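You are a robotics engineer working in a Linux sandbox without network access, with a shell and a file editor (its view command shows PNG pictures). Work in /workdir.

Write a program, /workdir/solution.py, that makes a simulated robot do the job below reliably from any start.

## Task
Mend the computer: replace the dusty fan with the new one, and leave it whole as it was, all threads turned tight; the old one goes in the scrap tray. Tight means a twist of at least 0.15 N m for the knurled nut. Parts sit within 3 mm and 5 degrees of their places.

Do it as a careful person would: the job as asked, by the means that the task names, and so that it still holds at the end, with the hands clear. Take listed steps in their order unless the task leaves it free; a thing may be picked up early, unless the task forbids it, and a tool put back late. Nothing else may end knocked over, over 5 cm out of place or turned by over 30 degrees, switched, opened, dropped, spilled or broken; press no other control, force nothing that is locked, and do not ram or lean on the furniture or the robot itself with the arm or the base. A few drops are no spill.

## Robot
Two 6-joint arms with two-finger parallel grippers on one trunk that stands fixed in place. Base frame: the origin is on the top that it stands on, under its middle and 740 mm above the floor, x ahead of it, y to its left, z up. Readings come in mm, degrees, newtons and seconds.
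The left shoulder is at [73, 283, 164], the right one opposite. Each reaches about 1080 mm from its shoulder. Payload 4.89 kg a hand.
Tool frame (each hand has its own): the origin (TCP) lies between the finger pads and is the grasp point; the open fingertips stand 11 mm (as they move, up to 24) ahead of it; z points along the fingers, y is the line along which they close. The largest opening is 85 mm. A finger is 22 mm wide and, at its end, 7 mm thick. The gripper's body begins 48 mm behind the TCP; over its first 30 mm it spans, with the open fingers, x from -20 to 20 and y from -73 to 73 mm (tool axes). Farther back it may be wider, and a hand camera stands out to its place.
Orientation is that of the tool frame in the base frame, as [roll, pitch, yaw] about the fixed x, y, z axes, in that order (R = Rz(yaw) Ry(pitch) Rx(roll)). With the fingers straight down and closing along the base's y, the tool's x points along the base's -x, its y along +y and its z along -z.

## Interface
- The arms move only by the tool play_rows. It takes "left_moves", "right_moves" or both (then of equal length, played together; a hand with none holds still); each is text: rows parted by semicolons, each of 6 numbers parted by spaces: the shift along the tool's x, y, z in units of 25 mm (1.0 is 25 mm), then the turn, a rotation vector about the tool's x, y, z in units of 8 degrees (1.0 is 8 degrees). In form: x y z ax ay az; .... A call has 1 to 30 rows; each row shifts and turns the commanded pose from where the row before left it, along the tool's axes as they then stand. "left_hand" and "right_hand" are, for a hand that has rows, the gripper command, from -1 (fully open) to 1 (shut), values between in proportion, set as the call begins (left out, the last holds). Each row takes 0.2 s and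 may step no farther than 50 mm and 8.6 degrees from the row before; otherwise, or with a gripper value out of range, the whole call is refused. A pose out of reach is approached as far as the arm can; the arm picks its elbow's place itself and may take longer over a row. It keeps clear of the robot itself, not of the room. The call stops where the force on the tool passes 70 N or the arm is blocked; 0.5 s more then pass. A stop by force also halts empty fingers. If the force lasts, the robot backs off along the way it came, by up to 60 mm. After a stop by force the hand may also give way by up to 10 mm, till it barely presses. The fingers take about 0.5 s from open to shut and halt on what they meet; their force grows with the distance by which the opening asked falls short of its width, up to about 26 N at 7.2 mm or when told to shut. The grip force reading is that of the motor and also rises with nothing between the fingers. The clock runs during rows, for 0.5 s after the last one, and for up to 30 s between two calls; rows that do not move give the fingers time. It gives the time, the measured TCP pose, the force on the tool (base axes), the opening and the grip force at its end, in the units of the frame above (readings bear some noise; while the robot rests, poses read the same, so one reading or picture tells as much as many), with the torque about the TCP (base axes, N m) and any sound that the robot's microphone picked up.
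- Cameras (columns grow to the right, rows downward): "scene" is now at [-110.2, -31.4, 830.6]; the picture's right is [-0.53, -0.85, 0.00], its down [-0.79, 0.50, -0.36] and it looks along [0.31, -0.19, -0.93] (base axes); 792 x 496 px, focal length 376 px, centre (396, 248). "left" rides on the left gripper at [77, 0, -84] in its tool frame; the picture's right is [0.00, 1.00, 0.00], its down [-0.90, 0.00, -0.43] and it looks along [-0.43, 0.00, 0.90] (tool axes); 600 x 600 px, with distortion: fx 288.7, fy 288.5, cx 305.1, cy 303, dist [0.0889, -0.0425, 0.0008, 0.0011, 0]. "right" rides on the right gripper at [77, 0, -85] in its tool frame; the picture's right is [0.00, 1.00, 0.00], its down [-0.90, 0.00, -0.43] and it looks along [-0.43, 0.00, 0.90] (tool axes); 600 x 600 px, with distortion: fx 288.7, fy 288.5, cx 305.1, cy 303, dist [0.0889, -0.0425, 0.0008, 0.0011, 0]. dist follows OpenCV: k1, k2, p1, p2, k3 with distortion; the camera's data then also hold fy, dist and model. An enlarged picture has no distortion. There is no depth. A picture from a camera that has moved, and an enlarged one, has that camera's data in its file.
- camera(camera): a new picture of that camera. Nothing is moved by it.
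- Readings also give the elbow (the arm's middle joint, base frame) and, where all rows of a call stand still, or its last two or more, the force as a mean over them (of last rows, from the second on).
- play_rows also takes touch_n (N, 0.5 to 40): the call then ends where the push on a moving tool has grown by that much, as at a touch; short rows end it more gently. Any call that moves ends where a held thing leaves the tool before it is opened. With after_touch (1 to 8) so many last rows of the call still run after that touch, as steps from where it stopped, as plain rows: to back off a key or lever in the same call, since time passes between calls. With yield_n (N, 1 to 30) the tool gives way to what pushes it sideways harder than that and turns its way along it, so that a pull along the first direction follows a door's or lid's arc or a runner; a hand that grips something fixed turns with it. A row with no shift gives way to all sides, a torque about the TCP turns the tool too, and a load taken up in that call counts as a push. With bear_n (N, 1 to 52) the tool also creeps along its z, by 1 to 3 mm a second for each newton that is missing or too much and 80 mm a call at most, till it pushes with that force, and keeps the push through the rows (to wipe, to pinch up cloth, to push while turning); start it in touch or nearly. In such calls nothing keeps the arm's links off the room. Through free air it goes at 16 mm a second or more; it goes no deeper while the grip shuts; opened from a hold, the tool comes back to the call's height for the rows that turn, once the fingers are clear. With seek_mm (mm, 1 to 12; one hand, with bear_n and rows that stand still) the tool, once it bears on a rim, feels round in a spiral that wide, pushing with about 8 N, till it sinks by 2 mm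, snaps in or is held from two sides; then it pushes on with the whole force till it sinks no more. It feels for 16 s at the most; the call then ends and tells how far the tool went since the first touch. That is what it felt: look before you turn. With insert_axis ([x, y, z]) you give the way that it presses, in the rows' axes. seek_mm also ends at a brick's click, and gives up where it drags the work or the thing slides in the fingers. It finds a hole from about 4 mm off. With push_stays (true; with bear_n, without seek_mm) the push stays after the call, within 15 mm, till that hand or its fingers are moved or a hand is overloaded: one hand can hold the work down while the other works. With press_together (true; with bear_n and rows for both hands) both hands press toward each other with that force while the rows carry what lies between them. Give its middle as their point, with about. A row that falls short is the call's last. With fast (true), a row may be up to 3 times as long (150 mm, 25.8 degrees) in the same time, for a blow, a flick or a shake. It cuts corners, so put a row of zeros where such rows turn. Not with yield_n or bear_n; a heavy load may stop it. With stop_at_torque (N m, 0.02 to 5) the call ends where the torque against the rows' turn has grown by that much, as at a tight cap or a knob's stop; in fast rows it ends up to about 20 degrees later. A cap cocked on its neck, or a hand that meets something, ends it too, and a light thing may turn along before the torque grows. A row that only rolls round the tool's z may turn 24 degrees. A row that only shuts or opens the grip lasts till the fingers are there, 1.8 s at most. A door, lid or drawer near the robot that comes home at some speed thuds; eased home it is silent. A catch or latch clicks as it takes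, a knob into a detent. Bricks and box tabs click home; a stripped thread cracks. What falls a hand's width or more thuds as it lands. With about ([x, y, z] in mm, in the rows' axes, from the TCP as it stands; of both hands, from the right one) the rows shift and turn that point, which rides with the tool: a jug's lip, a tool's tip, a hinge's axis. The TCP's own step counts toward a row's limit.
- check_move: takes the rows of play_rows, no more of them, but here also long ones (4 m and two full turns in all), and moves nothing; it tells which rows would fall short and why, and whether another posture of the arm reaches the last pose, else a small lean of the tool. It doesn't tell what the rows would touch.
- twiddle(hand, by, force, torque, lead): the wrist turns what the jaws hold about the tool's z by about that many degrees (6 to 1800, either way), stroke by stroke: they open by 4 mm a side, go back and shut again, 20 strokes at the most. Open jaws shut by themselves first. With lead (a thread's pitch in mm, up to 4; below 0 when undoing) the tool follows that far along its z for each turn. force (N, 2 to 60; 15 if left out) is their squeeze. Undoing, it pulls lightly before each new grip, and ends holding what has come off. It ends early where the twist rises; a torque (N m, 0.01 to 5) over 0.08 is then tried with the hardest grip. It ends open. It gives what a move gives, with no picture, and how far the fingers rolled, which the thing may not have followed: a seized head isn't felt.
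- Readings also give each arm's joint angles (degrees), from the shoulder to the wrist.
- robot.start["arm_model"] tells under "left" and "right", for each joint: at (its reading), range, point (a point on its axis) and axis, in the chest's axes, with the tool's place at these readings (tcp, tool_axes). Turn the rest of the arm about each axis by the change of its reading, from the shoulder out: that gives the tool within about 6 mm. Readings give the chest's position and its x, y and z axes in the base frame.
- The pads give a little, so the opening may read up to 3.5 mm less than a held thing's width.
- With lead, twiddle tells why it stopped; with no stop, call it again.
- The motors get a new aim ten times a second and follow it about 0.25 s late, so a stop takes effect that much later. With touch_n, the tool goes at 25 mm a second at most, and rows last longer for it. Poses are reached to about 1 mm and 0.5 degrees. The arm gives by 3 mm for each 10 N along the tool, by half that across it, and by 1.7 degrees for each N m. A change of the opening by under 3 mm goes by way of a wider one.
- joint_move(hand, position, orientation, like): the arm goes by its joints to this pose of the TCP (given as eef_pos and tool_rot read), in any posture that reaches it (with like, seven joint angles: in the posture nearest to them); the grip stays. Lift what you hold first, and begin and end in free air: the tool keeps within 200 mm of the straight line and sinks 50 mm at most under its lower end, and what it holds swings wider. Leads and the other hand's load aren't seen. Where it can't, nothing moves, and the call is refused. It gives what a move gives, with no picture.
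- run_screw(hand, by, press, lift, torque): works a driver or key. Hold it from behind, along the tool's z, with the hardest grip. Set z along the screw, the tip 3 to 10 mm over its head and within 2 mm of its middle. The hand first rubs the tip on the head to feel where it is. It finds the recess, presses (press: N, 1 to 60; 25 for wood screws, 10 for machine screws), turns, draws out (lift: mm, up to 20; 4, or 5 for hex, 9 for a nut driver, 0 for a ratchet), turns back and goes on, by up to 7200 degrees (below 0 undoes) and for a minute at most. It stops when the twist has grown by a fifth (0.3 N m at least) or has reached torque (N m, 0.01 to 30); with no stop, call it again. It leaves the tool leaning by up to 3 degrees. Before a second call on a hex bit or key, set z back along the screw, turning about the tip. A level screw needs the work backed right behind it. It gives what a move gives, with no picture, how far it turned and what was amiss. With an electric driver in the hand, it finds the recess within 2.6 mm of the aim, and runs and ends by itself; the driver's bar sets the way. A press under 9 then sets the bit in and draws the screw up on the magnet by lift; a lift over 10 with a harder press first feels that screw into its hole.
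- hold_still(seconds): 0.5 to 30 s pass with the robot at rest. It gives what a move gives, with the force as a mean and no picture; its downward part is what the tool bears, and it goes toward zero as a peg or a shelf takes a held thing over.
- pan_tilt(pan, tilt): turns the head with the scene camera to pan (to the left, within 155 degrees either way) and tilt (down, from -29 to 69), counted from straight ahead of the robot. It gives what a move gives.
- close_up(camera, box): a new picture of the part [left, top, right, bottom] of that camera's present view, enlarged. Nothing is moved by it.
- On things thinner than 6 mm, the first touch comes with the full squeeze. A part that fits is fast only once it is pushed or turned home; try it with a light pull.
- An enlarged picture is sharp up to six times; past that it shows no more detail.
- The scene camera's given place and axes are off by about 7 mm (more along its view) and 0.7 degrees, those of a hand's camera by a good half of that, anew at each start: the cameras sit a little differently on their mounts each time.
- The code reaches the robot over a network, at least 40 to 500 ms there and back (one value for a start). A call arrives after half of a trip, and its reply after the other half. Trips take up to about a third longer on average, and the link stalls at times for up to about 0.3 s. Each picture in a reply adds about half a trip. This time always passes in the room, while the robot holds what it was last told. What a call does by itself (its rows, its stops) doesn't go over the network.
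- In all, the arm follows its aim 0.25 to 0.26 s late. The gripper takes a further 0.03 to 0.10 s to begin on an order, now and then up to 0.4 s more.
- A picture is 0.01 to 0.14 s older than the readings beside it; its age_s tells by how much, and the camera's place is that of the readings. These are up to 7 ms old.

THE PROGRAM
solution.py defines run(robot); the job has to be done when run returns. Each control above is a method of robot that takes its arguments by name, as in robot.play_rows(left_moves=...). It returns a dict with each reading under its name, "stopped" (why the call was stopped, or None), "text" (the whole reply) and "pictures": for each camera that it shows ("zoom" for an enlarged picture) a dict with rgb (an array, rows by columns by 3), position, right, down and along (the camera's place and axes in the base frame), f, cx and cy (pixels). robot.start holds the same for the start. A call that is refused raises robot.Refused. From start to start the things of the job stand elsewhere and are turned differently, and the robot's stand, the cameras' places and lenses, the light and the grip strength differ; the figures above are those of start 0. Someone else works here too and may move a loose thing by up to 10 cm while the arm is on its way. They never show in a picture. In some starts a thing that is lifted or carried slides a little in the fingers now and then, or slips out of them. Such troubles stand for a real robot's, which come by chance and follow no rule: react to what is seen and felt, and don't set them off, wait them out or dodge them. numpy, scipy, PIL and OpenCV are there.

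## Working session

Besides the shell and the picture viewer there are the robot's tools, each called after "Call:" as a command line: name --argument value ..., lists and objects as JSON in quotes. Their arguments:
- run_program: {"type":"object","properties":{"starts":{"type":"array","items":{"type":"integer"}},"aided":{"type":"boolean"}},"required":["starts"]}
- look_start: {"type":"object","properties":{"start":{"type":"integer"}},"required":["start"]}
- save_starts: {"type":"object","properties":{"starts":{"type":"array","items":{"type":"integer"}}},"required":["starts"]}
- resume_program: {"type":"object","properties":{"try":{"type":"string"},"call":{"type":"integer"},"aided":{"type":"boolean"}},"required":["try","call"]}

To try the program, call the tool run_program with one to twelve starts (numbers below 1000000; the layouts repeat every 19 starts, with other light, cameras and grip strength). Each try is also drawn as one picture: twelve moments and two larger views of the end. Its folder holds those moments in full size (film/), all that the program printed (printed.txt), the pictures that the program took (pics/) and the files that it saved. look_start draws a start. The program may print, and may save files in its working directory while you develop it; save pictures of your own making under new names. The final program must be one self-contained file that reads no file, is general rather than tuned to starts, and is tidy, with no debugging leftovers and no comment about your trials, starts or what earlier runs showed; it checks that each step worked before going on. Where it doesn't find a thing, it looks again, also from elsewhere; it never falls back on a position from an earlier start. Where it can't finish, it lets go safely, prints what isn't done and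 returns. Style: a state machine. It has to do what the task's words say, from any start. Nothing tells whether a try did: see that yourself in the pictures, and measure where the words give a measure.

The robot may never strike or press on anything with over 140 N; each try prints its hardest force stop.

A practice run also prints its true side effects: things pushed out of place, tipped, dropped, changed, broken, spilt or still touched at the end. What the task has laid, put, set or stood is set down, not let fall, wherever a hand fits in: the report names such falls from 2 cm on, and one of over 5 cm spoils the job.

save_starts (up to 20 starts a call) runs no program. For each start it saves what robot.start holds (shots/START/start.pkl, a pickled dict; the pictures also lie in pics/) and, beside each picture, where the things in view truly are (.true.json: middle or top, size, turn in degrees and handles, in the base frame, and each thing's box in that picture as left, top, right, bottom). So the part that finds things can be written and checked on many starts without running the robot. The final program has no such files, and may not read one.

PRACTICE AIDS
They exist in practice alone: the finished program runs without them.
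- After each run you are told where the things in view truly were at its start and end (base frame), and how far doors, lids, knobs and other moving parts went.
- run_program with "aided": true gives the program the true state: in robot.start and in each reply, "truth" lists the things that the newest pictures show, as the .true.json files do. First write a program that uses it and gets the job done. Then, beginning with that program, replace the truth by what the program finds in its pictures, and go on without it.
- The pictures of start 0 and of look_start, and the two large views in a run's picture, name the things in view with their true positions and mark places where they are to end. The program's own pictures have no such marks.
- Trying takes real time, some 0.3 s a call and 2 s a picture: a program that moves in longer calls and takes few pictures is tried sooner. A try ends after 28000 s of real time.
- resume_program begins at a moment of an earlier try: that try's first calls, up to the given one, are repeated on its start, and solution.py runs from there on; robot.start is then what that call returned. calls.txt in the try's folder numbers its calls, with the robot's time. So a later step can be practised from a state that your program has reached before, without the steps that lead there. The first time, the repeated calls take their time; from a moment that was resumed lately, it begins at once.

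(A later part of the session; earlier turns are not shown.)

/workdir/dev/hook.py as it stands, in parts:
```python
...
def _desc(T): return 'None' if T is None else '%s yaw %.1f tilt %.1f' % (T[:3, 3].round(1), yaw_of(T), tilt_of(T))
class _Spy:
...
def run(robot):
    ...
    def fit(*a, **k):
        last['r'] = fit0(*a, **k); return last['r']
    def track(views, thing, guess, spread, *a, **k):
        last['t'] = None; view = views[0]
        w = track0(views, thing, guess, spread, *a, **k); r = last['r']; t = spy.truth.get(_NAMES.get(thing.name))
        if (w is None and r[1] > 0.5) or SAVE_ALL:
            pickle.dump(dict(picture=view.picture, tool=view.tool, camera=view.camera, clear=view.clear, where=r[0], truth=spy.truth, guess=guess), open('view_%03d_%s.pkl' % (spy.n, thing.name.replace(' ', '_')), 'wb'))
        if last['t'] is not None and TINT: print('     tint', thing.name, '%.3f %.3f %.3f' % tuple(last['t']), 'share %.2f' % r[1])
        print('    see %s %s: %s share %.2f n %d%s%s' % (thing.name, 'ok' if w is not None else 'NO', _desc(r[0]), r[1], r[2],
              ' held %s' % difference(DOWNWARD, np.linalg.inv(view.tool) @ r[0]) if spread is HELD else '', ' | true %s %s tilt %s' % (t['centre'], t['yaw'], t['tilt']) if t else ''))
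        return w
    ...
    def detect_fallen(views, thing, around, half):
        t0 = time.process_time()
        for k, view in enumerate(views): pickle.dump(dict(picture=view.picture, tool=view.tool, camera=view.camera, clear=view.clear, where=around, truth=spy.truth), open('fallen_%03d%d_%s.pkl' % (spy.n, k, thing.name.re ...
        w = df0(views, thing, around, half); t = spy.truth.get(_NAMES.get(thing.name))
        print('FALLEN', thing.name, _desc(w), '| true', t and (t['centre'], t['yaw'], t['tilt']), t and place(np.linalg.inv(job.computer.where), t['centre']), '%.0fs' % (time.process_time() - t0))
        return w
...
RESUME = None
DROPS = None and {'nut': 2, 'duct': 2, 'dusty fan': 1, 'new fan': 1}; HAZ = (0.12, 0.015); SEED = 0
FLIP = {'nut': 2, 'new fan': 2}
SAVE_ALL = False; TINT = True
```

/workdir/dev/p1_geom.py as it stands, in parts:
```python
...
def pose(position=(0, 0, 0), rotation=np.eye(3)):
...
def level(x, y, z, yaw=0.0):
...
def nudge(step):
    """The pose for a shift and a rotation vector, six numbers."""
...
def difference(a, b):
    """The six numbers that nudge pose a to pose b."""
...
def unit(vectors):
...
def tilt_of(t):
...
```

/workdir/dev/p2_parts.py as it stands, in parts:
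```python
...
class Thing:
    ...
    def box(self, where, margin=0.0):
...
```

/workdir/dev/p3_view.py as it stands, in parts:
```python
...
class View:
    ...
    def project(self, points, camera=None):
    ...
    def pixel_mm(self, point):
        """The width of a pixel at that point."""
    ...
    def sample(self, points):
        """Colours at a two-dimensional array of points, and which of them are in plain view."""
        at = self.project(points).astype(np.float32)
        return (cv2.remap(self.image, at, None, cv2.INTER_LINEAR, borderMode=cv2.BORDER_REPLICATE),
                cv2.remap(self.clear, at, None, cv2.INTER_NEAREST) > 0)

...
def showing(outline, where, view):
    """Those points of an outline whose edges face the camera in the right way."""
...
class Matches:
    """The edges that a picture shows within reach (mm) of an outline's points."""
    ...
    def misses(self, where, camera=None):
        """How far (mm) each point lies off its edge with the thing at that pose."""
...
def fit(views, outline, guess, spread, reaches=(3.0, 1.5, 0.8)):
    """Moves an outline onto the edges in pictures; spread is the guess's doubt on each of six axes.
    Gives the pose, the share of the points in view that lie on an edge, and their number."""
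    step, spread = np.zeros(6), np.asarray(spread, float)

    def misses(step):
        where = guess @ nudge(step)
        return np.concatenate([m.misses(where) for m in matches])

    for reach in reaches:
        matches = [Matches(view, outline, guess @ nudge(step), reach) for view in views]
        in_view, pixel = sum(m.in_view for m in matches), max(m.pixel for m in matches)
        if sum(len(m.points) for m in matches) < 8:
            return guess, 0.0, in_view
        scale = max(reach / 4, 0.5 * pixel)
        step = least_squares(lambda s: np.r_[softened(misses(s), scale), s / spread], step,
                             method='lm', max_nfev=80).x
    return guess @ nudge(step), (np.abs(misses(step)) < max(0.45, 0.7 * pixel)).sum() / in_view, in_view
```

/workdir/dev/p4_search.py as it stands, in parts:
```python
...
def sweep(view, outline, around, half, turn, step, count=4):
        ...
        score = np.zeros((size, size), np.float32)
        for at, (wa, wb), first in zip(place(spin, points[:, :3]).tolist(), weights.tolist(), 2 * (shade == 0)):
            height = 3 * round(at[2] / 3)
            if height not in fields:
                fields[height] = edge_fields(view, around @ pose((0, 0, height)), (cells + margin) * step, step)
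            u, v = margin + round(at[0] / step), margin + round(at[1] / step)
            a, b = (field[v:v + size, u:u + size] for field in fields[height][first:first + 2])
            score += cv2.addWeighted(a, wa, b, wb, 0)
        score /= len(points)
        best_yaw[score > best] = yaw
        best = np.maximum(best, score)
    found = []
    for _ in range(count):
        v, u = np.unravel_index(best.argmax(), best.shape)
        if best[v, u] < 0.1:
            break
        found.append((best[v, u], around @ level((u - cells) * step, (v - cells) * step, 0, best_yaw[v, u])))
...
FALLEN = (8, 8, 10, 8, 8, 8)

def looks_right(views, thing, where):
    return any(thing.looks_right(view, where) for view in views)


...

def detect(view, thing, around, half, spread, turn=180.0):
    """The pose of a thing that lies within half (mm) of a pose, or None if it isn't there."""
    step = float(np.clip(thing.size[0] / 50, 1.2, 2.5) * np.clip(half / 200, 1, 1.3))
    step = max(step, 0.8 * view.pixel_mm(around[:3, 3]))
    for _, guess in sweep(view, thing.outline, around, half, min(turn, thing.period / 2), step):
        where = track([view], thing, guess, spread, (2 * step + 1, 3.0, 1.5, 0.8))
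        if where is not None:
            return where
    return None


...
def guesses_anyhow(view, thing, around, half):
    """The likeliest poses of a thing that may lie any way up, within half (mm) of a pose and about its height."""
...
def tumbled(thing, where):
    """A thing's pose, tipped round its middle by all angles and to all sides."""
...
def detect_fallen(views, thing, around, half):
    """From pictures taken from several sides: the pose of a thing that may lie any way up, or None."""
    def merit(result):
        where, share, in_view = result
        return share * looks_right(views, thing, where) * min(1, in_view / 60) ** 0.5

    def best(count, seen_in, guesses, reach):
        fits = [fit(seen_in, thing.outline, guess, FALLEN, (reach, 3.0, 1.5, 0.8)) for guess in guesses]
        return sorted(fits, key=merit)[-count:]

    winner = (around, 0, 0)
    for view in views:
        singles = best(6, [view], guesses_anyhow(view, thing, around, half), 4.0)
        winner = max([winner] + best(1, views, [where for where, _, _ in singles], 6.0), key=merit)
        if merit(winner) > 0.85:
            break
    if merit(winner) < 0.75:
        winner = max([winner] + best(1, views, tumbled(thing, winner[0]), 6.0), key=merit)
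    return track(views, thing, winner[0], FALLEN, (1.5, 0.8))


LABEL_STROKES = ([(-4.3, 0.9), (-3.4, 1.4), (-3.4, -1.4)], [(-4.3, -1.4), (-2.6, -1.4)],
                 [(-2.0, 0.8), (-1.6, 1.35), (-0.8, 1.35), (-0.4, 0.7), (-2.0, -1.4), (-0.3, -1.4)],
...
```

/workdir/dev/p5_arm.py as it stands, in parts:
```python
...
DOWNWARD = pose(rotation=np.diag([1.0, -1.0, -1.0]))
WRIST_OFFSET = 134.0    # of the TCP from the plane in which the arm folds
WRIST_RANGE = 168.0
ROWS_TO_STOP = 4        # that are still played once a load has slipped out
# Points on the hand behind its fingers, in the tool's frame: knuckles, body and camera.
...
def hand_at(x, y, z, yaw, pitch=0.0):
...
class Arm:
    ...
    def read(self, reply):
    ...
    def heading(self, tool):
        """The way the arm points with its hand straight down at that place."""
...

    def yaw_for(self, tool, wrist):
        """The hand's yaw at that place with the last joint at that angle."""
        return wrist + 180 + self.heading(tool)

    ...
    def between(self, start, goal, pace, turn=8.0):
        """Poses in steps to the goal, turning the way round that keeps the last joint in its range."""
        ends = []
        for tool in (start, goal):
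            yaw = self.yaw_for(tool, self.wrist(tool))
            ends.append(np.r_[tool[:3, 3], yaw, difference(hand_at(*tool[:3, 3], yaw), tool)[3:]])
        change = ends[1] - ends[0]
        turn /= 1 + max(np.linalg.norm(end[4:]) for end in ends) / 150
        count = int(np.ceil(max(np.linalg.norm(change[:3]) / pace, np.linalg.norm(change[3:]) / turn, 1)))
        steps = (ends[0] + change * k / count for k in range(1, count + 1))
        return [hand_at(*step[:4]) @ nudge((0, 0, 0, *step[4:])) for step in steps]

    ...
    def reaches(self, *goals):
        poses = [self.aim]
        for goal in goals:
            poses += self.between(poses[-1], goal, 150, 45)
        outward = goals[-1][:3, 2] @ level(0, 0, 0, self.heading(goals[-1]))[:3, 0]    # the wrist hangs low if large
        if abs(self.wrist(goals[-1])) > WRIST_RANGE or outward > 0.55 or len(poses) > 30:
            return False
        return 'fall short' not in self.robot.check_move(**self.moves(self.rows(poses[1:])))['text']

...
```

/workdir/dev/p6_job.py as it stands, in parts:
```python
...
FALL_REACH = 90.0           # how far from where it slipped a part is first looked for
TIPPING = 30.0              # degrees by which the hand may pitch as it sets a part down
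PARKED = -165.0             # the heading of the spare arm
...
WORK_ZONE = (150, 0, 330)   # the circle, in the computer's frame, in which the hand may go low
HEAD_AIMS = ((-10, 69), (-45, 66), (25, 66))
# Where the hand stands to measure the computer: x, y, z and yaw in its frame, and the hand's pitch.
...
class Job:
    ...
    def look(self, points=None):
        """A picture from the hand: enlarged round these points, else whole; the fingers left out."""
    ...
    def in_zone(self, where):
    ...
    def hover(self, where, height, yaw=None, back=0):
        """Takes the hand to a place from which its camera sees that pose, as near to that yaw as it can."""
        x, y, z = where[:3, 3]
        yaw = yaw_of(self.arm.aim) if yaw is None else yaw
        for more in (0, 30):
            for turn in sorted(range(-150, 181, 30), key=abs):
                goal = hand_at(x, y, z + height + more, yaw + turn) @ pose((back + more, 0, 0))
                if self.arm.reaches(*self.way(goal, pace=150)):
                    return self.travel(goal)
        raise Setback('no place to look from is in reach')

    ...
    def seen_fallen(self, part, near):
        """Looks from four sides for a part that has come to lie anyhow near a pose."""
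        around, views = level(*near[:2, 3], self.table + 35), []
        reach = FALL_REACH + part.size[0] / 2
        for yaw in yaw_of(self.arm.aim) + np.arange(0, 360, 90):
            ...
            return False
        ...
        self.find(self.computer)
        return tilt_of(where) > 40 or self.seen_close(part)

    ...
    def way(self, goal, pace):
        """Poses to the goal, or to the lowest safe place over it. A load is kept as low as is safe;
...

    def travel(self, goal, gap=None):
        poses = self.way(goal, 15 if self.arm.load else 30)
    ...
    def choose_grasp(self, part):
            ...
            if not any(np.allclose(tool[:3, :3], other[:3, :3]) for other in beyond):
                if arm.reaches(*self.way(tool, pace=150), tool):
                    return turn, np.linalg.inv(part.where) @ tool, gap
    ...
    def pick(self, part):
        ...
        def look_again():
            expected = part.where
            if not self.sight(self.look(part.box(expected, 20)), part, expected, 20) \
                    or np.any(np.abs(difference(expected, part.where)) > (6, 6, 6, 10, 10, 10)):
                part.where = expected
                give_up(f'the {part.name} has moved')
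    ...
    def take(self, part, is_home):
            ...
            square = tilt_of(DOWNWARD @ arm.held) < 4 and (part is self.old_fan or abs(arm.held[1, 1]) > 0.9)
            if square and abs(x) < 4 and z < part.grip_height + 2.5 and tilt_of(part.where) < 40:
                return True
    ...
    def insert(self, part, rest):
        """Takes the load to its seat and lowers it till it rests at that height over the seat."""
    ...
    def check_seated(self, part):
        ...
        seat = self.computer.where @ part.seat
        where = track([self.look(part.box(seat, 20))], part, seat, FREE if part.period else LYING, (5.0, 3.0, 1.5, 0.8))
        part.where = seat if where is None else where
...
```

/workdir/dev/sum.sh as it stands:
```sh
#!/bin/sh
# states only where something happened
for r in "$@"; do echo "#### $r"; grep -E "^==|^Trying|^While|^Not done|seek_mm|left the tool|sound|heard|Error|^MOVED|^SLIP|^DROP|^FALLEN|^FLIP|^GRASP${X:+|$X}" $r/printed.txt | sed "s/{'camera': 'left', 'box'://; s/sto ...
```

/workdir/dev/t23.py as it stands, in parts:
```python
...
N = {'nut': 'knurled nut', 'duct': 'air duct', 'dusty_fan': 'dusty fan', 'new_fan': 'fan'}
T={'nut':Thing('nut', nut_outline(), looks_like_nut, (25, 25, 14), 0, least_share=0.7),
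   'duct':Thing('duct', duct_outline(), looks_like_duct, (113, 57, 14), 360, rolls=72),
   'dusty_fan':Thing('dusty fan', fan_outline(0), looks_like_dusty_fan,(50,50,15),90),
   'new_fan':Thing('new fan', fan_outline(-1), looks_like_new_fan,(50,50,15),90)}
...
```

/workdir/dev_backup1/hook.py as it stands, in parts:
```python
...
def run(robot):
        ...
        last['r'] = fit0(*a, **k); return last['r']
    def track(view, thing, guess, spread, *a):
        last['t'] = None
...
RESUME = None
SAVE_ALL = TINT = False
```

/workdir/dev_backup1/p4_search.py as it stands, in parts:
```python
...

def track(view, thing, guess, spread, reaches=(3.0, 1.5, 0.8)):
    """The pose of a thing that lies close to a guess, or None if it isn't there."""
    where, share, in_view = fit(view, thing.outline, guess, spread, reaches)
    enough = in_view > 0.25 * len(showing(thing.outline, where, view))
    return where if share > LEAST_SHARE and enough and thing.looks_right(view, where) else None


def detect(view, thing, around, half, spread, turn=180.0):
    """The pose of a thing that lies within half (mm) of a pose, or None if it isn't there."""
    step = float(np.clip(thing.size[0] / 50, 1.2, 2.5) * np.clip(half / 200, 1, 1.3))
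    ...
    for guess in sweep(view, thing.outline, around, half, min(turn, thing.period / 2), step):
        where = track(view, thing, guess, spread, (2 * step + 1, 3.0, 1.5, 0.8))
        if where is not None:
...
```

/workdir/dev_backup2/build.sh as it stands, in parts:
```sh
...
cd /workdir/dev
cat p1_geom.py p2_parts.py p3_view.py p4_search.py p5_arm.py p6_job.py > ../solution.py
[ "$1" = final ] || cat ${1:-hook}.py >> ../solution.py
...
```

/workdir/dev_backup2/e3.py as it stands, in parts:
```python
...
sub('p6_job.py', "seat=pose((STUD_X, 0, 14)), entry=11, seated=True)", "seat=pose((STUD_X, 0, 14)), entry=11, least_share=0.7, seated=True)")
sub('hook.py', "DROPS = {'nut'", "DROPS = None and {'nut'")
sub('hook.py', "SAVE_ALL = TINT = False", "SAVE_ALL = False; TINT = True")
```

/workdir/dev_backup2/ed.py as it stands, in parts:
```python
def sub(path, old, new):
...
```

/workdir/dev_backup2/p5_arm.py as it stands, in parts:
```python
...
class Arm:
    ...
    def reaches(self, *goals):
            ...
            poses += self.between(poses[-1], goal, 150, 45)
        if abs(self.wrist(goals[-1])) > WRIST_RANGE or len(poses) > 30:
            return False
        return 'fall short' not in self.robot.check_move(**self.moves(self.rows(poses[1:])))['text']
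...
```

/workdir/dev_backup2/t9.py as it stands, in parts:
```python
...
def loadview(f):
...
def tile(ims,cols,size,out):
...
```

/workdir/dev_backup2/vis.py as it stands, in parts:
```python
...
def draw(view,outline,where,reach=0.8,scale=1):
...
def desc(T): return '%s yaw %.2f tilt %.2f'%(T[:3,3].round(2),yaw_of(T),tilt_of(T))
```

```bash
cd /workdir; sed -n 594,608p runs/028_start120/printed.txt | cut -c1-170; echo; L=$(grep -n "not in its seat" runs/028_start121/printed.txt | head -1 | cut -d: -f1); sed -n "$((L-32)),$((L+22))p" runs/028_start121/printed.txt | cut -c1-190 | grep -v tint;  L=$(grep -n "FALLEN nut None" runs/028_start121/printed.txt | head -1 | cut -d: -f1); sed -n "$((L-2)),$((L+1))p" runs/028_start121/printed.txt | cut -c1-190
```

```text
      #383 t=894 rows8 {'touch_n': 3} -> [457.4, 77.7, 34.4] [-179.9, -59.9, 172.5] F[-0.2, -0.9, 0.5] Tz0.01 gap 41.8 j6 7 ['the left forearm leant on something, up to 7
      #384 close_up {'camera': 'left', 'box': [212, 241, 399, 428]}
     tint nut 0.334 0.337 0.329 share 0.69
    see nut ok: [431.9  80.8  15.4] yaw 172.6 tilt 94.0 share 0.69 n 86 | true [424.0, 82.0, 12.0] -98.0 tilt 90
      #385 t=896 rows2  -> [458.9, 77.6, 35.2] [-179.9, -59.8, 172.5] F[0.2, 0.1, -0.7] Tz0.03 gap 42.7 j6 7 
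      #386 t=897 rows2  -> [458.9, 77.6, 36.1] [-179.9, -59.8, 172.5] F[0.1, 0.4, 0.7] Tz0.00 gap 42.7 j6 7 
      #387 t=900 rows10 {'touch_n': 3} -> [442.1, 80.0, 26.3] [-179.9, -59.8, 172.5] F[-0.5, -0.4, 1.3] Tz0.00 gap 41.8 j6 7 
      #388 close_up {'camera': 'left', 'box': [192, 244, 415, 467]}
    see nut NO: [432.6  80.9  16.8] yaw 172.2 tilt 94.0 share 0.59 n 76 | true [424.0, 82.0, 12.0] -98.0 tilt 90
    see nut NO: [432.6  80.9  16.6] yaw 172.4 tilt 94.0 share 0.59 n 76 | true [424.0, 82.0, 12.0] -98.0 tilt 90
    see nut NO: [429.6  83.2   0.7] yaw 173.0 tilt 94.0 share 0.49 n 76 | true [424.0, 82.0, 12.0] -98.0 tilt 90
    see nut NO: [432.9  80.8  17.5] yaw 172.2 tilt 94.0 share 0.58 n 76 | true [424.0, 82.0, 12.0] -98.0 tilt 90
    see nut NO: [431.1  81.   25.5] yaw 172.2 tilt 94.0 share 0.35 n 78 | true [424.0, 82.0, 12.0] -98.0 tilt 90
Trying to set the nut on its stud: the nut has moved.
      #389 t=902 rows3 {'left_hand': -0.26588235294117646} -> [442.1, 80.0, 26.4] [-179.9, -59.8, 172.5] F[0.6, 0.4, 0.4] Tz0.03 gap 53.9 j6 7 

      #278 close_up {'camera': 'left', 'box': [154, 206, 435, 487]}
    see new fan ok: [488.2  38.3  14.1] yaw -11.8 tilt 0.0 share 0.96 n 180 | true [488.0, 39.0, 8.0] -11.0 tilt 0
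      #279 t=652 rows2  -> [488.1, 38.7, 36.7] [-179.9, 0.0, 168.4] F[0.3, 0.6, 0.7] Tz0.01 gap 65.1 j6 17 
      #280 t=654 rows7 {'touch_n': 6} -> [488.4, 38.2, 23.7] [-179.9, 0.0, 168.4] F[-0.3, 0.1, -0.5] Tz-0.01 gap 65.1 j6 17 
      #281 close_up {'camera': 'left', 'box': [138, 204, 457, 523]}
    see new fan ok: [488.3  38.3  14.5] yaw -11.8 tilt 0.0 share 0.96 n 180 | true [488.0, 39.0, 8.0] -11.0 tilt 0
      #282 t=656 rows3 {'left_hand': 1.0} -> [488.3, 38.5, 22.8] [-179.9, 0.3, 168.4] F[-0.4, -0.6, 0.0] Tz0.00 gap 49.9 j6 17 
      #283 t=663 rows28  -> [195.2, 161.4, 79.7] [180.0, 0.3, 88.9] F[-0.5, 0.3, -0.7] Tz0.02 gap 49.9 j6 -56 
      #284 close_up {'camera': 'left', 'box': [143, 140, 551, 548]}
    see new fan ok: [194.9 161.   70.9] yaw -91.3 tilt 0.8 share 0.92 n 144 held [ -0.3   0.3  -8.8   0.7   0.2 179.8] | true [195.0, 162.0, 65.0] -91.0 tilt 0
    see computer ok: [194.8 133.9  52.8] yaw -91.5 tilt 0.0 share 0.95 n 196 | true [213.0, 131.0, 37.0] -91.0 tilt 0
      #285 t=664 rows2  -> [196.1, 161.9, 79.6] [179.9, -0.2, 88.4] F[0.5, 0.4, 1.0] Tz-0.02 gap 49.9 j6 -56 
      #286 t=665 rows2 {'touch_n': 6} -> [195.9, 161.8, 71.8] [-180.0, -0.2, 88.4] F[-0.4, 1.1, 0.0] Tz0.00 gap 49.9 j6 -56 
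      #287 close_up {'camera': 'left', 'box': [131, 138, 563, 570]}
    see new fan ok: [195.6 161.5  63. ] yaw -91.8 tilt 0.3 share 0.90 n 145 held [ -0.4   0.3  -8.8   0.7   0.2 179.8] | true [196.0, 162.0, 57.0] -91.0 tilt 0
    see computer ok: [194.7 133.8  52.7] yaw -91.4 tilt 0.0 share 0.95 n 189 | true [213.0, 131.0, 37.0] -91.0 tilt 0
      #288 t=668 rows8 {'touch_n': 6} -> [195.9, 161.6, 57.6] [-180.0, 0.0, 88.6] F[0.5, -0.3, 0.5] Tz0.02 gap 49.9 j6 -56 ['stopped in row 8 (left hand): the force on the tool changed by as
      #289 t=669 rows1 {'touch_n': 6} -> [196.0, 161.6, 57.6] [-180.0, -0.1, 88.7] F[-0.4, -0.9, 0.4] Tz0.00 gap 49.9 j6 -56 ['stopped in row 1 (left hand): the force on the tool changed by 
      #290 t=671 rows3 {'left_hand': -0.5529411764705883} -> [196.0, 162.7, 57.8] [-180.0, -0.1, 88.7] F[0.7, 0.2, -0.3] Tz0.05 gap 65.6 j6 -57 
      #291 t=674 rows7  -> [195.4, 136.1, 146.9] [179.8, -0.1, 88.7] F[0.7, -0.4, 0.2] Tz0.00 gap 65.6 j6 -52 
      #292 close_up {'camera': 'left', 'box': [102, 13, 558, 469]}
    see computer ok: [195.1 134.   53. ] yaw -91.4 tilt 0.0 share 0.98 n 316 | true [213.0, 131.0, 37.0] -91.0 tilt 0
      #293 close_up {'camera': 'left', 'box': [204, 152, 390, 338]}
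    see new fan ok: [196.2 161.7  48.1] yaw -91.3 tilt 7.4 share 0.83 n 160 | true [196.0, 162.0, 43.0] -91.0 tilt 0
Trying to fit the new fan: the new fan is not in its seat.
      #294 t=676 rows3 {'left_hand': -0.8258823529411763} -> [195.4, 136.1, 146.7] [179.8, -0.1, 88.7] F[-0.3, 0.1, -0.8] Tz-0.02 gap 77.6 j6 -52 
      #295 t=677 rows3  -> [195.4, 136.1, 146.7] [179.8, -0.1, 88.7] F[-1.0, -0.7, 0.4] Tz0.04 gap 77.6 j6 -52 
      #296 t=679 rows3 {'left_hand': -1.0} -> [195.4, 136.1, 146.7] [179.8, -0.1, 88.7] F[-0.1, 0.1, 0.2] Tz0.02 gap 85.2 j6 -52 
== FIT_FAN after call 296 t=679
      #297 t=681 rows6  -> [197.2, 206.8, 225.7] [179.8, -0.1, 88.7] F[0.4, 0.3, 0.0] Tz0.03 gap 85.2 j6 -66 
      #298 close_up {'camera': 'left', 'box': [175, 154, 426, 405]}
      #299 t=685 rows14  -> [151.0, 164.3, 224.7] [-179.9, 0.2, 178.7] F[0.6, 0.6, 0.1] Tz0.00 gap 85.2 j6 40 
      #300 close_up {'camera': 'left', 'box': [174, 152, 426, 404]}
      #301 t=689 rows14  -> [195.1, 116.8, 225.6] [-179.6, 0.4, -91.5] F[-0.4, 0.2, 0.8] Tz0.00 gap 85.2 j6 131 
      #302 close_up {'camera': 'left', 'box': [177, 151, 429, 403]}
      #303 t=696 rows30  -> [233.8, 154.0, 225.8] [-179.7, -0.2, 38.2] F[-0.3, 1.0, 1.0] Tz0.02 gap 85.2 j6 -110 
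      #304 t=698 rows6  -> [240.4, 161.0, 225.3] [-179.9, 0.0, -1.3] F[0.1, 0.0, -0.1] Tz0.04 gap 85.2 j6 -151 
      #305 close_up {'camera': 'left', 'box': [176, 152, 428, 404]}
    see new fan ok: [195.8 162.3  50. ] yaw 88.7 tilt 0.1 share 0.63 n 720 | true [196.0, 162.0, 43.0] -91.0 tilt 0
FALLEN new fan [195.8 162.3  50. ] yaw 88.7 tilt 0.1 | true ([196.0, 162.0, 43.0], -91.0, 0) [-28.    0.2 -10. ] 83s
      #306 t=730 rows6  -> [194.3, 134.3, 146.8] [-179.8, 0.0, -1.2] F[0.4, 0.1, 0.1] Tz0.01 gap 85.2 j6 -141 
      #307 close_up {'camera': 'left', 'box': [74, 0, 534, 460]}
    see computer ok: [195.2 134.5  52.9] yaw -91.4 tilt 0.0 share 0.91 n 381 | true [213.0, 131.0, 37.0] -91.0 tilt 0
      #308 t=732 rows4  -> [195.9, 162.0, 112.5] [-179.9, 0.0, -1.3] F[-0.6, -0.1, -0.2] Tz0.02 gap 85.2 j6 -146 
      #309 close_up {'camera': 'left', 'box': [152, 155, 443, 445]}
      #375 close_up {'camera': 'left', 'box': [189, 170, 414, 395]}
    see nut NO: [433.5 125.6  12.3] yaw -25.3 tilt 93.5 share 0.58 n 305 | true [439.0, 129.0, 13.0] 124.0 tilt 90
FALLEN nut None | true ([439.0, 129.0, 13.0], 124.0, 90) [ -0.9 244.1 -39.9] 37s
      #376 t=911 rows5  -> [429.1, 128.0, 163.2] [179.8, 0.0, -55.1] F[-0.3, 0.5, 0.2] Tz0.00 gap 42.3 j6 147 
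```

```bash
cd /workdir; export OMP_NUM_THREADS=1 OPENBLAS_NUM_THREADS=1; cat > dev/t31.py <<'E'
import os, sys; sys.path.insert(0,'/workdir/dev')
from t23 import *
g=collections.OrderedDict()
for f in sorted(glob.glob(sys.argv[1]+'/fallen_*')):
    m=re.match(r'runs/(.*)/fallen_(\d{3})(\d?)_(.*).pkl',f); g.setdefault((m[1],m[2],m[4]),[]).append(f)
ims=[]
for k,fs in g.items():
    vs=[loadview(f)[0] for f in fs]; t=loadview(fs[0])[1]['truth'][N[k[2]]]; th=T[k[2]]; best=[]
    for az in range(0,360,20) if 5<t['tilt']<175 else (0,):
        for sp in (0,) if k[2]=='nut' else (0,45) if t['tilt']!=90 else (0,):
            R=Rotation.from_rotvec(t['tilt']*np.array([np.cos(np.radians(az)),np.sin(np.radians(az)),0]),degrees=True).as_matrix()
            gg=pose(t['centre'],R)@level(0,0,th.size[2]/2,(t['yaw'] if t['tilt']<5 else -t['yaw'] if t['tilt']>175 else az)+sp)
            best.append(fit(vs,th.outline,gg,FALLEN,(5,3,1.5,.8)))
    w,sh,n=max(best,key=lambda r:r[1])
    per=[fit([v],th.outline,w,(1,1,1,.03,.03,.03),(1.5,.8)) for v in vs]
    ms=np.concatenate([Matches(v,th.outline,w,1.5).misses(w) for v in vs])
    print(*k,t['tilt'],'share %.2f'%sh,'tol.8 %.2f'%((abs(ms)<.8).sum()/n),'per view',np.round([p[1]*100 for p in per]),'shift',np.array([np.linalg.norm(p[0][:3,3]-w[:3,3]) for p in per]),'px %.2f'%vs[0].pixel_mm(w[:3,3]),flush=True)
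    if k[1] in sys.argv[2:]:
        for v in vs:
            im=draw(v,th.outline,w,scale=4); u=(v.project(w[:3,3])*4).astype(int); r=int(4*0.9*th.size[0]/v.pixel_mm(w[:3,3]))
            im=np.pad(im,((r,r),(r,r),(0,0))); ims.append(im[u[1]:u[1]+2*r,u[0]:u[0]+2*r])
if ims: tile(ims,4,400,'/tmp/m.png')
E
python3 dev/t31.py runs/028_start120 > /tmp/a0.txt & python3 dev/t31.py runs/028_start121 305 375 > /tmp/a1.txt; wait; cat /tmp/a0.txt /tmp/a1.txt
```

```text
028_start120 111 nut 90 share 0.72 tol.8 0.95 per view [90. 66. 78. 46.] shift [0.7 0.2 1.1 0.4] px 0.39
028_start120 156 new_fan 90 share 0.75 tol.8 0.92 per view [ 80. 100.  92. 100.] shift [3.6 1.9 2.9 2.4] px 0.42
028_start120 231 new_fan 180 share 0.71 tol.8 0.90 per view [90. 92. 86. 85.] shift [1.9 1.9 2.  2.1] px 0.46
028_start120 256 new_fan 90 share 0.78 tol.8 0.89 per view [ 90.  90.  84. 100.] shift [2.5 2.7 2.6 0.8] px 0.43
028_start120 349 nut 180 share 0.91 tol.8 0.96 per view [98. 92. 96. 93.] shift [0.3 1.4 1.  0.4] px 0.41
028_start120 379 nut 90 share 0.73 tol.8 0.90 per view [77. 66. 90. 42.] shift [0.8 0.2 0.3 0.4] px 0.40
028_start120 400 nut 90 share 0.71 tol.8 0.88 per view [74. 65. 89. 50.] shift [0.7 0.  0.3 0.5] px 0.40
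028_start120 426 nut 0 share 0.82 tol.8 0.93 per view [99. 79. 87. 96.] shift [0.3 0.7 1.3 1.3] px 0.39
028_start121 105 nut 90 share 0.68 tol.8 0.76 per view [88. 81. 75. 62.] shift [0.6 0.3 1.7 1.2] px 0.39
028_start121 155 new_fan 90 share 0.65 tol.8 0.82 per view [ 80. 100.  88.  84.] shift [2.5 0.7 2.1 0.5] px 0.42
028_start121 224 new_fan 180 share 0.74 tol.8 0.92 per view [88. 94. 87. 86.] shift [1.2 1.6 2.5 1.8] px 0.46
028_start121 255 new_fan 90 share 0.65 tol.8 1.08 per view [ 85. 100.  76.  80.] shift [1.9 1.  2.6 3.1] px 0.43
028_start121 305 new_fan 0 share 0.63 tol.8 0.82 per view [95. 66. 94. 73.] shift [1.8 0.8 1.6 0.8] px 0.39
028_start121 351 nut 180 share 0.69 tol.8 0.92 per view [95. 86. 86. 92.] shift [1.  0.7 0.6 0.9] px 0.41
028_start121 375 nut 90 share 0.62 tol.8 0.70 per view [72. 58. 93. 61.] shift [1.7 1.6 0.5 0.4] px 0.40
028_start121 404 nut 90 share 0.70 tol.8 0.76 per view [82. 86. 69. 64.] shift [0.3 0.6 1.  1.8] px 0.45
028_start121 429 nut 0 share 0.76 tol.8 0.91 per view [ 86. 100.  75.  78.] shift [0.7 0.3 0.4 0.8] px 0.40
```

View /tmp/m.png

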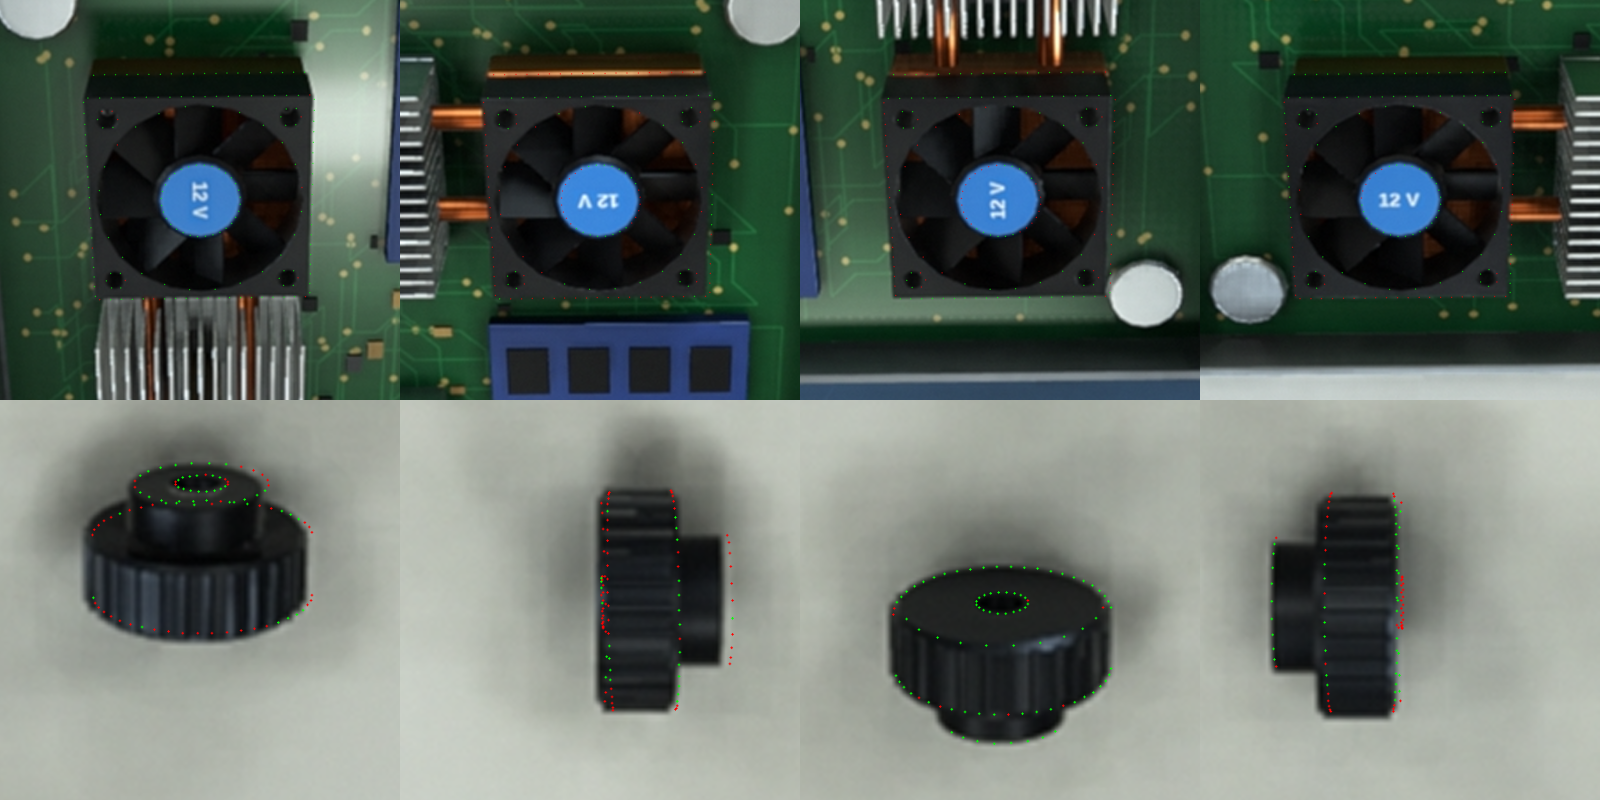

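```bash
cd /workdir/dev; cat > e11.py <<'E'
from ed import sub
def between(path,a,b,new):
    s=open(path).read(); i=s.index(a); j=s.index(b,i); open(path,'w').write(s[:i]+new+s[j:])
sub('p3_view.py',"""    return guess @ nudge(step), (np.abs(misses(step)) < max(0.45, 0.7 * pixel)).sum() / in_view, in_view
""","""    slack = max(0.45 if len(views) == 1 else 0.8, 0.7 * pixel)
    return guess @ nudge(step), (np.abs(misses(step)) < slack).sum() / in_view, in_view
""")
between('p4_search.py','def looks_right(','def detect(','''def track(view, thing, guess, spread, reaches=(3.0, 1.5, 0.8)):
    """The pose of a thing that lies close to a guess, or None if it isn't there."""
    where, share, in_view = max((fit([view], thing.outline, guess, spread, steps) for steps in (reaches, reaches[-2:])),
                                key=lambda result: result[1])
    enough = in_view > 0.25 * len(showing(thing.outline, where, view))
    return where if enough and share > thing.least_share and thing.looks_right(view, where) else None


''')
sub('p4_search.py','track([view], thing, guess, spread, (2 * step','track(view, thing, guess, spread, (2 * step')
between('p4_search.py','    def merit(result)','LABEL_STROKES','''    def merit(result):
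        where, share, in_view = result
        return share * min(1, in_view / 60) ** 0.5 * any(thing.looks_right(view, where) for view in views)

    def best(count, seen_in, guesses, reaches):
        return sorted((fit(seen_in, thing.outline, guess, FALLEN, reaches) for guess in guesses), key=merit)[-count:]

    winner = (around, 0, 0)
    for view in views:
        singles = best(6, [view], guesses_anyhow(view, thing, around, half), (4.0, 2.0, 0.8))
        winner = max([winner] + best(1, views, [where for where, _, _ in singles], (6.0, 3.0, 1.5)), key=merit)
        if merit(winner) > 0.88:
            return winner[0]
    winner = max([winner] + best(1, views, tumbled(thing, winner[0]), (6.0, 3.0, 1.5)), key=merit)
    return winner[0] if merit(winner) > 0.68 else None


''')
J='p6_job.py'
s=open(J).read().replace('track([view], ','track(view, ').replace('track([self.look(part.box(seat, 20))], ','track(self.look(part.box(seat, 20)), ')
s=s.replace('self.arm.reaches(*self.way(goal, pace=150))','self.arm.reaches(*self.way(goal, pace=150))').replace('arm.reaches(*self.way(tool, pace=150), tool)','self.can_work_at(tool)')
open(J,'w').write(s)
sub(J,'''    def travel(self''','''    def can_work_at(self, tool):
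        """Whether the hand reaches that pose and, if it leans, keeps the arm off the table and the room."""
        wrist, forearm = self.arm.links(tool)
        by_leaflet = np.all(forearm[:2, 3] - self.computer.where[:2, 3] > LEAFLET_SIDE)
        clear = self.in_zone(wrist) and not by_leaflet and forearm[2, 3] > self.table + 140
        return (clear or tilt_of(tool @ DOWNWARD) < 10) and self.arm.reaches(*self.way(tool, pace=150), tool)

    def travel(self''')
sub(J,"HEAD_AIMS = ","LEAFLET_SIDE = (200, 60)    # ahead and to the left of the computer, past which a low forearm would meet the leaflet\nHEAD_AIMS = ")
sub(J,"""            expected = part.where
            if not self.sight""","""            expected = part.where
            if tilt_of(expected) > OVERTURNED:
                return
            if not self.sight""")
sub(J,"return tilt_of(where) > 40 or","return tilt_of(where) > OVERTURNED or")
sub(J,"tilt_of(part.where) < 40:","tilt_of(part.where) < OVERTURNED:")
sub(J,"TIPPING = 30.0 ","OVERTURNED = 40.0           # degrees of lean past which one picture no longer places a part well\nTIPPING = 30.0 ")
A='p5_arm.py'
sub(A,"""        outward = goals[-1][:3, 2] @ level(0, 0, 0, self.heading(goals[-1]))[:3, 0]    # the wrist hangs low if large
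        if abs(self.wrist(goals[-1])) > WRIST_RANGE or outward > 0.55 or len(poses) > 30:
""","""        if abs(self.wrist(goals[-1])) > WRIST_RANGE or len(poses) > 30:
""")
sub(A,"WRIST_RANGE = 168.0\n","HAND_LENGTH = 242.0     # from the TCP to the middle of the wrist\nWRIST_LENGTH = 100.0    # from there to the axis at the end of the forearm\nWRIST_RANGE = 168.0\n")
sub(A,'''    def yaw_for(''','''    def links(self, tool):
        """Where the wrist and the end of the forearm are with the hand at that pose."""
        wrist = tool @ pose((0, 0, -HAND_LENGTH))
        aside = level(0, 0, 0, self.heading(wrist))[:3, 1]
        return wrist, pose(wrist[:3, 3] + WRIST_OFFSET * aside + WRIST_LENGTH * unit(np.cross(aside, tool[:3, 2])))

    def yaw_for(''')
sub(A,"""            ends.append(np.r_[tool[:3, 3], yaw, difference(hand_at(*tool[:3, 3], yaw), tool)[3:]])
""","""            lean = difference(np.eye(4), tool @ np.linalg.inv(hand_at(0, 0, 0, yaw)))
            ends.append(np.r_[lean, yaw])
""")
sub(A,"np.linalg.norm(end[4:])","np.linalg.norm(end[3:6])")
sub(A,"return [hand_at(*step[:4]) @ nudge((0, 0, 0, *step[4:])) for step in steps]","return [nudge(step) @ hand_at(0, 0, 0, step[6]) for step in steps]")
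H='hook.py'
sub(H,"""    def track(views, thing, guess, spread, *a, **k):
        last['t'] = None; view = views[0]
        w = track0(views, thing, guess, spread, *a, **k); r = last['r'];""","""    def track(view, thing, guess, spread, *a, **k):
        last['t'] = None; last['r'] = None
        w = track0(view, thing, guess, spread, *a, **k); r = last['r'];""")
sub(H,"        last['r'] = fit0(*a, **k); return last['r']","        r = fit0(*a, **k)\n        if last.get('r') is None or r[1] > last['r'][1]: last['r'] = r\n        return r")
sub(H,"        w = df0(views, thing, around, half);","        w = df0(views, thing, around, half); share = w is not None and fit0(views, thing.outline, w, FALLEN, (1.5,))[1];")
sub(H,"print('FALLEN', thing.name, _desc(w), ","print('FALLEN', thing.name, _desc(w), '%.2f' % share, ")
E
python3 e11.py && ./build.sh && cd .. && cat > dev/t32.py <<'E'
# search for parts where they are and where they are not
import os, sys; sys.path.insert(0,'/workdir/dev')
from t23 import *
import vis
g=collections.OrderedDict()
for f in sorted(glob.glob(sys.argv[1]+'/fallen_*')):
    m=re.match(r'runs/(.*)/fallen_(\d{3})(\d?)_(.*).pkl',f); g.setdefault((m[1],m[2],m[4]),[]).append(f)
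fit0=vis.fit; log=[]
def fit1(views,*a):
    r=fit0(views,*a)
    if len(views)>1: log.append(r)
    return r
vis.fit=fit1
for spec in sys.argv[2:]:
    call,name=spec.split(':'); k=[k for k in g if k[1]==call][0]; vs=[loadview(f) for f in g[k]]; log.clear(); t0=time.time()
    views=[v for v,_ in vs]; w=detect_fallen(views,T[name],vs[0][1]['where'],90); t=vs[0][1]['truth'].get(N[name])
    good=sorted((r for r in log if any(T[name].looks_right(v,r[0]) for v in views)),key=lambda r:-r[1])
    print(k,name,w is not None and desc(w),t and (t['centre'],t['tilt']),[(round(float(r[1]),2),r[2],round(tilt_of(r[0]))) for r in good[:8]],'%.0fs'%(time.time()-t0),flush=True)
E
export OMP_NUM_THREADS=1 OPENBLAS_NUM_THREADS=1; timeout 570 python3 dev/t32.py runs/028_start121 105:nut 155:new_fan 375:nut 404:nut 305:nut 305:duct 305:dusty_fan > /tmp/a0.txt & timeout 570 python3 dev/t32.py runs/028_start121 224:new_fan 255:new_fan 305:new_fan 351:nut 429:nut 255:nut 224:nut 429:new_fan > /tmp/a1.txt; wait; cat /tmp/a0.txt /tmp/a1.txt
```

```text
1645 ../solution.py
('028_start121', '105', 'nut') nut [432.7 131.3  12.5] yaw -169.79 tilt 88.77 ([434.0, 138.0, 13.0], 90) [(0.85, 282, 89), (0.85, 284, 89), (0.84, 292, 89), (0.83, 312, 92), (0.8, 312, 86), (0.8, 317, 87), (0.8, 316, 87), (0.8, 315, 87)] 32s
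('028_start121', '155', 'new_fan') new_fan [426.7  30.2  25.1] yaw 95.01 tilt 89.96 ([434.0, 29.0, 25.0], 90) [(0.88, 434, 90), (0.87, 418, 90), (0.87, 418, 90), (0.85, 444, 90), (0.84, 473, 90), (0.84, 452, 90), (0.84, 451, 90), (0.84, 451, 90)] 59s
('028_start121', '375', 'nut') nut [433.6 124.7  12.4] yaw -72.92 tilt 89.17 ([439.0, 129.0, 13.0], 90) [(0.81, 276, 89), (0.78, 258, 93), (0.77, 322, 93), (0.75, 314, 93), (0.73, 308, 88), (0.72, 311, 94), (0.72, 312, 95), (0.72, 308, 87)] 26s
('028_start121', '404', 'nut') nut [434.  123.8  13.3] yaw 124.95 tilt 89.70 ([439.0, 129.0, 13.0], 90) [(0.84, 272, 90), (0.82, 271, 90), (0.77, 308, 88), (0.77, 313, 88), (0.77, 308, 87), (0.74, 311, 87), (0.66, 368, 171), (0.65, 368, 169)] 33s
('028_start121', '305', 'new_fan') nut False ([436.0, 129.0, 7.0], 180) [(0.61, 306, 64), (0.58, 368, 146), (0.56, 347, 135), (0.55, 310, 70), (0.55, 368, 147), (0.55, 368, 158), (0.55, 276, 86), (0.55, 315, 53)] 29s
('028_start121', '224', 'new_fan') new_fan [435.1  29.2   0.1] yaw 78.52 tilt 179.89 ([435.0, 29.0, 8.0], 180) [(0.93, 800, 180), (0.92, 800, 180), (0.92, 800, 180), (0.92, 800, 180), (0.92, 800, 180), (0.92, 800, 180)] 20s
('028_start121', '255', 'new_fan') new_fan [500.3  40.6  25. ] yaw 78.33 tilt 90.10 ([493.0, 42.0, 25.0], 90) [(0.86, 389, 90), (0.85, 386, 90), (0.84, 387, 90), (0.84, 386, 90), (0.84, 385, 90), (0.84, 386, 90), (0.84, 386, 90), (0.84, 387, 90)] 69s
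('028_start121', '305', 'new_fan') new_fan [195.9 162.3  50.1] yaw -91.35 tilt 0.42 ([196.0, 162.0, 43.0], 0) [(0.84, 720, 0), (0.84, 720, 0), (0.83, 720, 0), (0.83, 720, 0), (0.83, 720, 0), (0.83, 720, 0), (0.83, 720, 0), (0.83, 720, 0)] 74s
('028_start121', '351', 'nut') nut [436.  128.6   0.2] yaw -111.99 tilt 179.31 ([436.0, 129.0, 7.0], 180) [(0.95, 368, 179), (0.92, 368, 179), (0.71, 305, 9), (0.49, 368, 177), (0.47, 368, 178), (0.38, 300, 12)] 5s
('028_start121', '429', 'nut') nut [433.8 130.2  13.7] yaw -134.10 tilt 0.88 ([434.0, 130.0, 7.0], 0) [(0.91, 304, 1), (0.91, 306, 2), (0.9, 306, 2), (0.9, 306, 2), (0.89, 305, 2), (0.31, 300, 10)] 4s
('028_start121', '255', 'new_fan') nut [436.9 129.6   0.4] yaw -134.16 tilt 178.49 ([436.0, 129.0, 7.0], 180) [(0.96, 368, 178), (0.96, 368, 178), (0.96, 368, 178), (0.95, 368, 178), (0.75, 300, 12), (0.74, 306, 3)] 5s
('028_start121', '224', 'new_fan') nut [436.8 128.9   0.4] yaw 160.89 tilt 178.52 ([436.0, 129.0, 7.0], 180) [(0.93, 368, 179), (0.77, 305, 5), (0.76, 306, 5), (0.68, 368, 152), (0.36, 368, 174), (0.2, 312, 48)] 5s
('028_start121', '429', 'nut') new_fan False ([196.0, 162.0, 43.0], 0) [(0.24, 773, 66), (0.23, 543, 62), (0.22, 653, 119), (0.22, 617, 62), (0.21, 730, 96), (0.21, 643, 120), (0.2, 577, 62), (0.2, 782, 127)] 63sTraceback (most recent call last):
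  File "/workdir/dev/t32.py", line 16, in <module>
    views=[v for v,_ in vs]; w=detect_fallen(views,T[name],vs[0][1]['where'],90); t=vs[0][1]['truth'].get(N[name])
                               ~~~~~~~~~~~~~^^^^^^^^^^^^^^^^^^^^^^^^^^^^^^^^^^^^
  File "/workdir/dev/p4_search.py", line 142, in detect_fallen
    winner = max([winner] + best(1, views, [where for where, _, _ in singles], (6.0, 3.0, 1.5)), key=merit)
                            ~~~~^^^^^^^^^^^^^^^^^^^^^^^^^^^^^^^^^^^^^^^^^^^^^^^^^^^^^^^^^^^^^^^
  File "/workdir/dev/p4_search.py", line 137, in best
    return sorted((fit(seen_in, thing.outline, guess, FALLEN, reaches) for guess in guesses), key=merit)[-count:]
           ~~~~~~^^^^^^^^^^^^^^^^^^^^^^^^^^^^^^^^^^^^^^^^^^^^^^^^^^^^^^^^^^^^^^^^^^^^^^^^^^^^^^^^^^^^^^^
  File "/workdir/dev/p4_search.py", line 137, in <genexpr>
    return sorted((fit(seen_in, thing.outline, guess, FALLEN, reaches) for guess in guesses), key=merit)[-count:]
                   ~~~^^^^^^^^^^^^^^^^^^^^^^^^^^^^^^^^^^^^^^^^^^^^^^^^
  File "/workdir/dev/t32.py", line 10, in fit1
    r=fit0(views,*a)
  File "/workdir/dev/p3_view.py", line 132, in fit
    matches = [Matches(view, outline, guess @ nudge(step), reach) for view in views]
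               ~~~~~~~^^^^^^^^^^^^^^^^^^^^^^^^^^^^^^^^^^^^^^^^^^^
  File "/workdir/dev/p3_view.py", line 87, in __init__
    samples = [view.sample(line + shift * along[:, None]) for shift in (-0.4, 0, 0.4)]
               ~~~~~~~~~~~^^^^^^^^^^^^^^^^^^^^^^^^^^^^^^^
  File "/workdir/dev/p3_view.py", line 45, in sample
    return (cv2.remap(self.image, at, None, cv2.INTER_LINEAR, borderMode=cv2.BORDER_REPLICATE),
            ~~~~~~~~~^^^^^^^^^^^^^^^^^^^^^^^^^^^^^^^^^^^^^^^^^^^^^^^^^^^^^^^^^^^^^^^^^^^^^^^^^
cv2.error: OpenCV(4.12.0) /io/opencv/modules/imgproc/src/imgwarp.cpp:1703: error: (-215:Assertion failed) !_map1.empty() in function 'remap'
```

```bash
cd /workdir/dev; python3 - <<'E'
from ed import sub
sub('p3_view.py',"""        at = self.project(points).astype(np.float32)
""","""        if not len(points):
            return np.zeros(points.shape, np.float32), np.zeros(points.shape[:2], bool)
        at = self.project(points).astype(np.float32)
""")
sub('p4_search.py',"score /= len(points)","score /= max(1, len(points))")
sub('p4_search.py',"merit(winner) > 0.68","merit(winner) > 0.72")
sub('hook.py',"FLIP = {'nut': 2, 'new fan': 2}","FLIP = None and {'nut': 2, 'new fan': 2}")
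sub('hook.py',"DROPS = None and {","DROPS = {")
sub('hook.py',"TINT = True","TINT = False")
E
./build.sh; cd ..; export OMP_NUM_THREADS=1 OPENBLAS_NUM_THREADS=1; timeout 570 python3 dev/t32.py runs/028_start121 305:duct > /tmp/a0.txt & timeout 570 python3 dev/t32.py runs/028_start121 305:dusty_fan > /tmp/a1.txt; wait; cat /tmp/a0.txt /tmp/a1.txt; sed -i 's/\^FALLEN/^FALLEN|leant/' dev/sum.sh
```

```text
1647 ../solution.py
('028_start121', '305', 'new_fan') duct False ([454.0, -104.0, 7.0], 0) [(0.56, 177, 86), (0.49, 511, 78), (0.42, 734, 29), (0.41, 820, 40), (0.41, 734, 9), (0.4, 810, 9), (0.4, 805, 63), (0.39, 821, 62)] 77s
('028_start121', '305', 'new_fan') dusty_fan False ([193.0, -221.0, 12.0], 0) [(0.61, 700, 56), (0.6, 653, 95), (0.6, 695, 92), (0.6, 710, 110), (0.59, 710, 73), (0.57, 736, 109), (0.57, 776, 129), (0.56, 586, 86)] 80s
```

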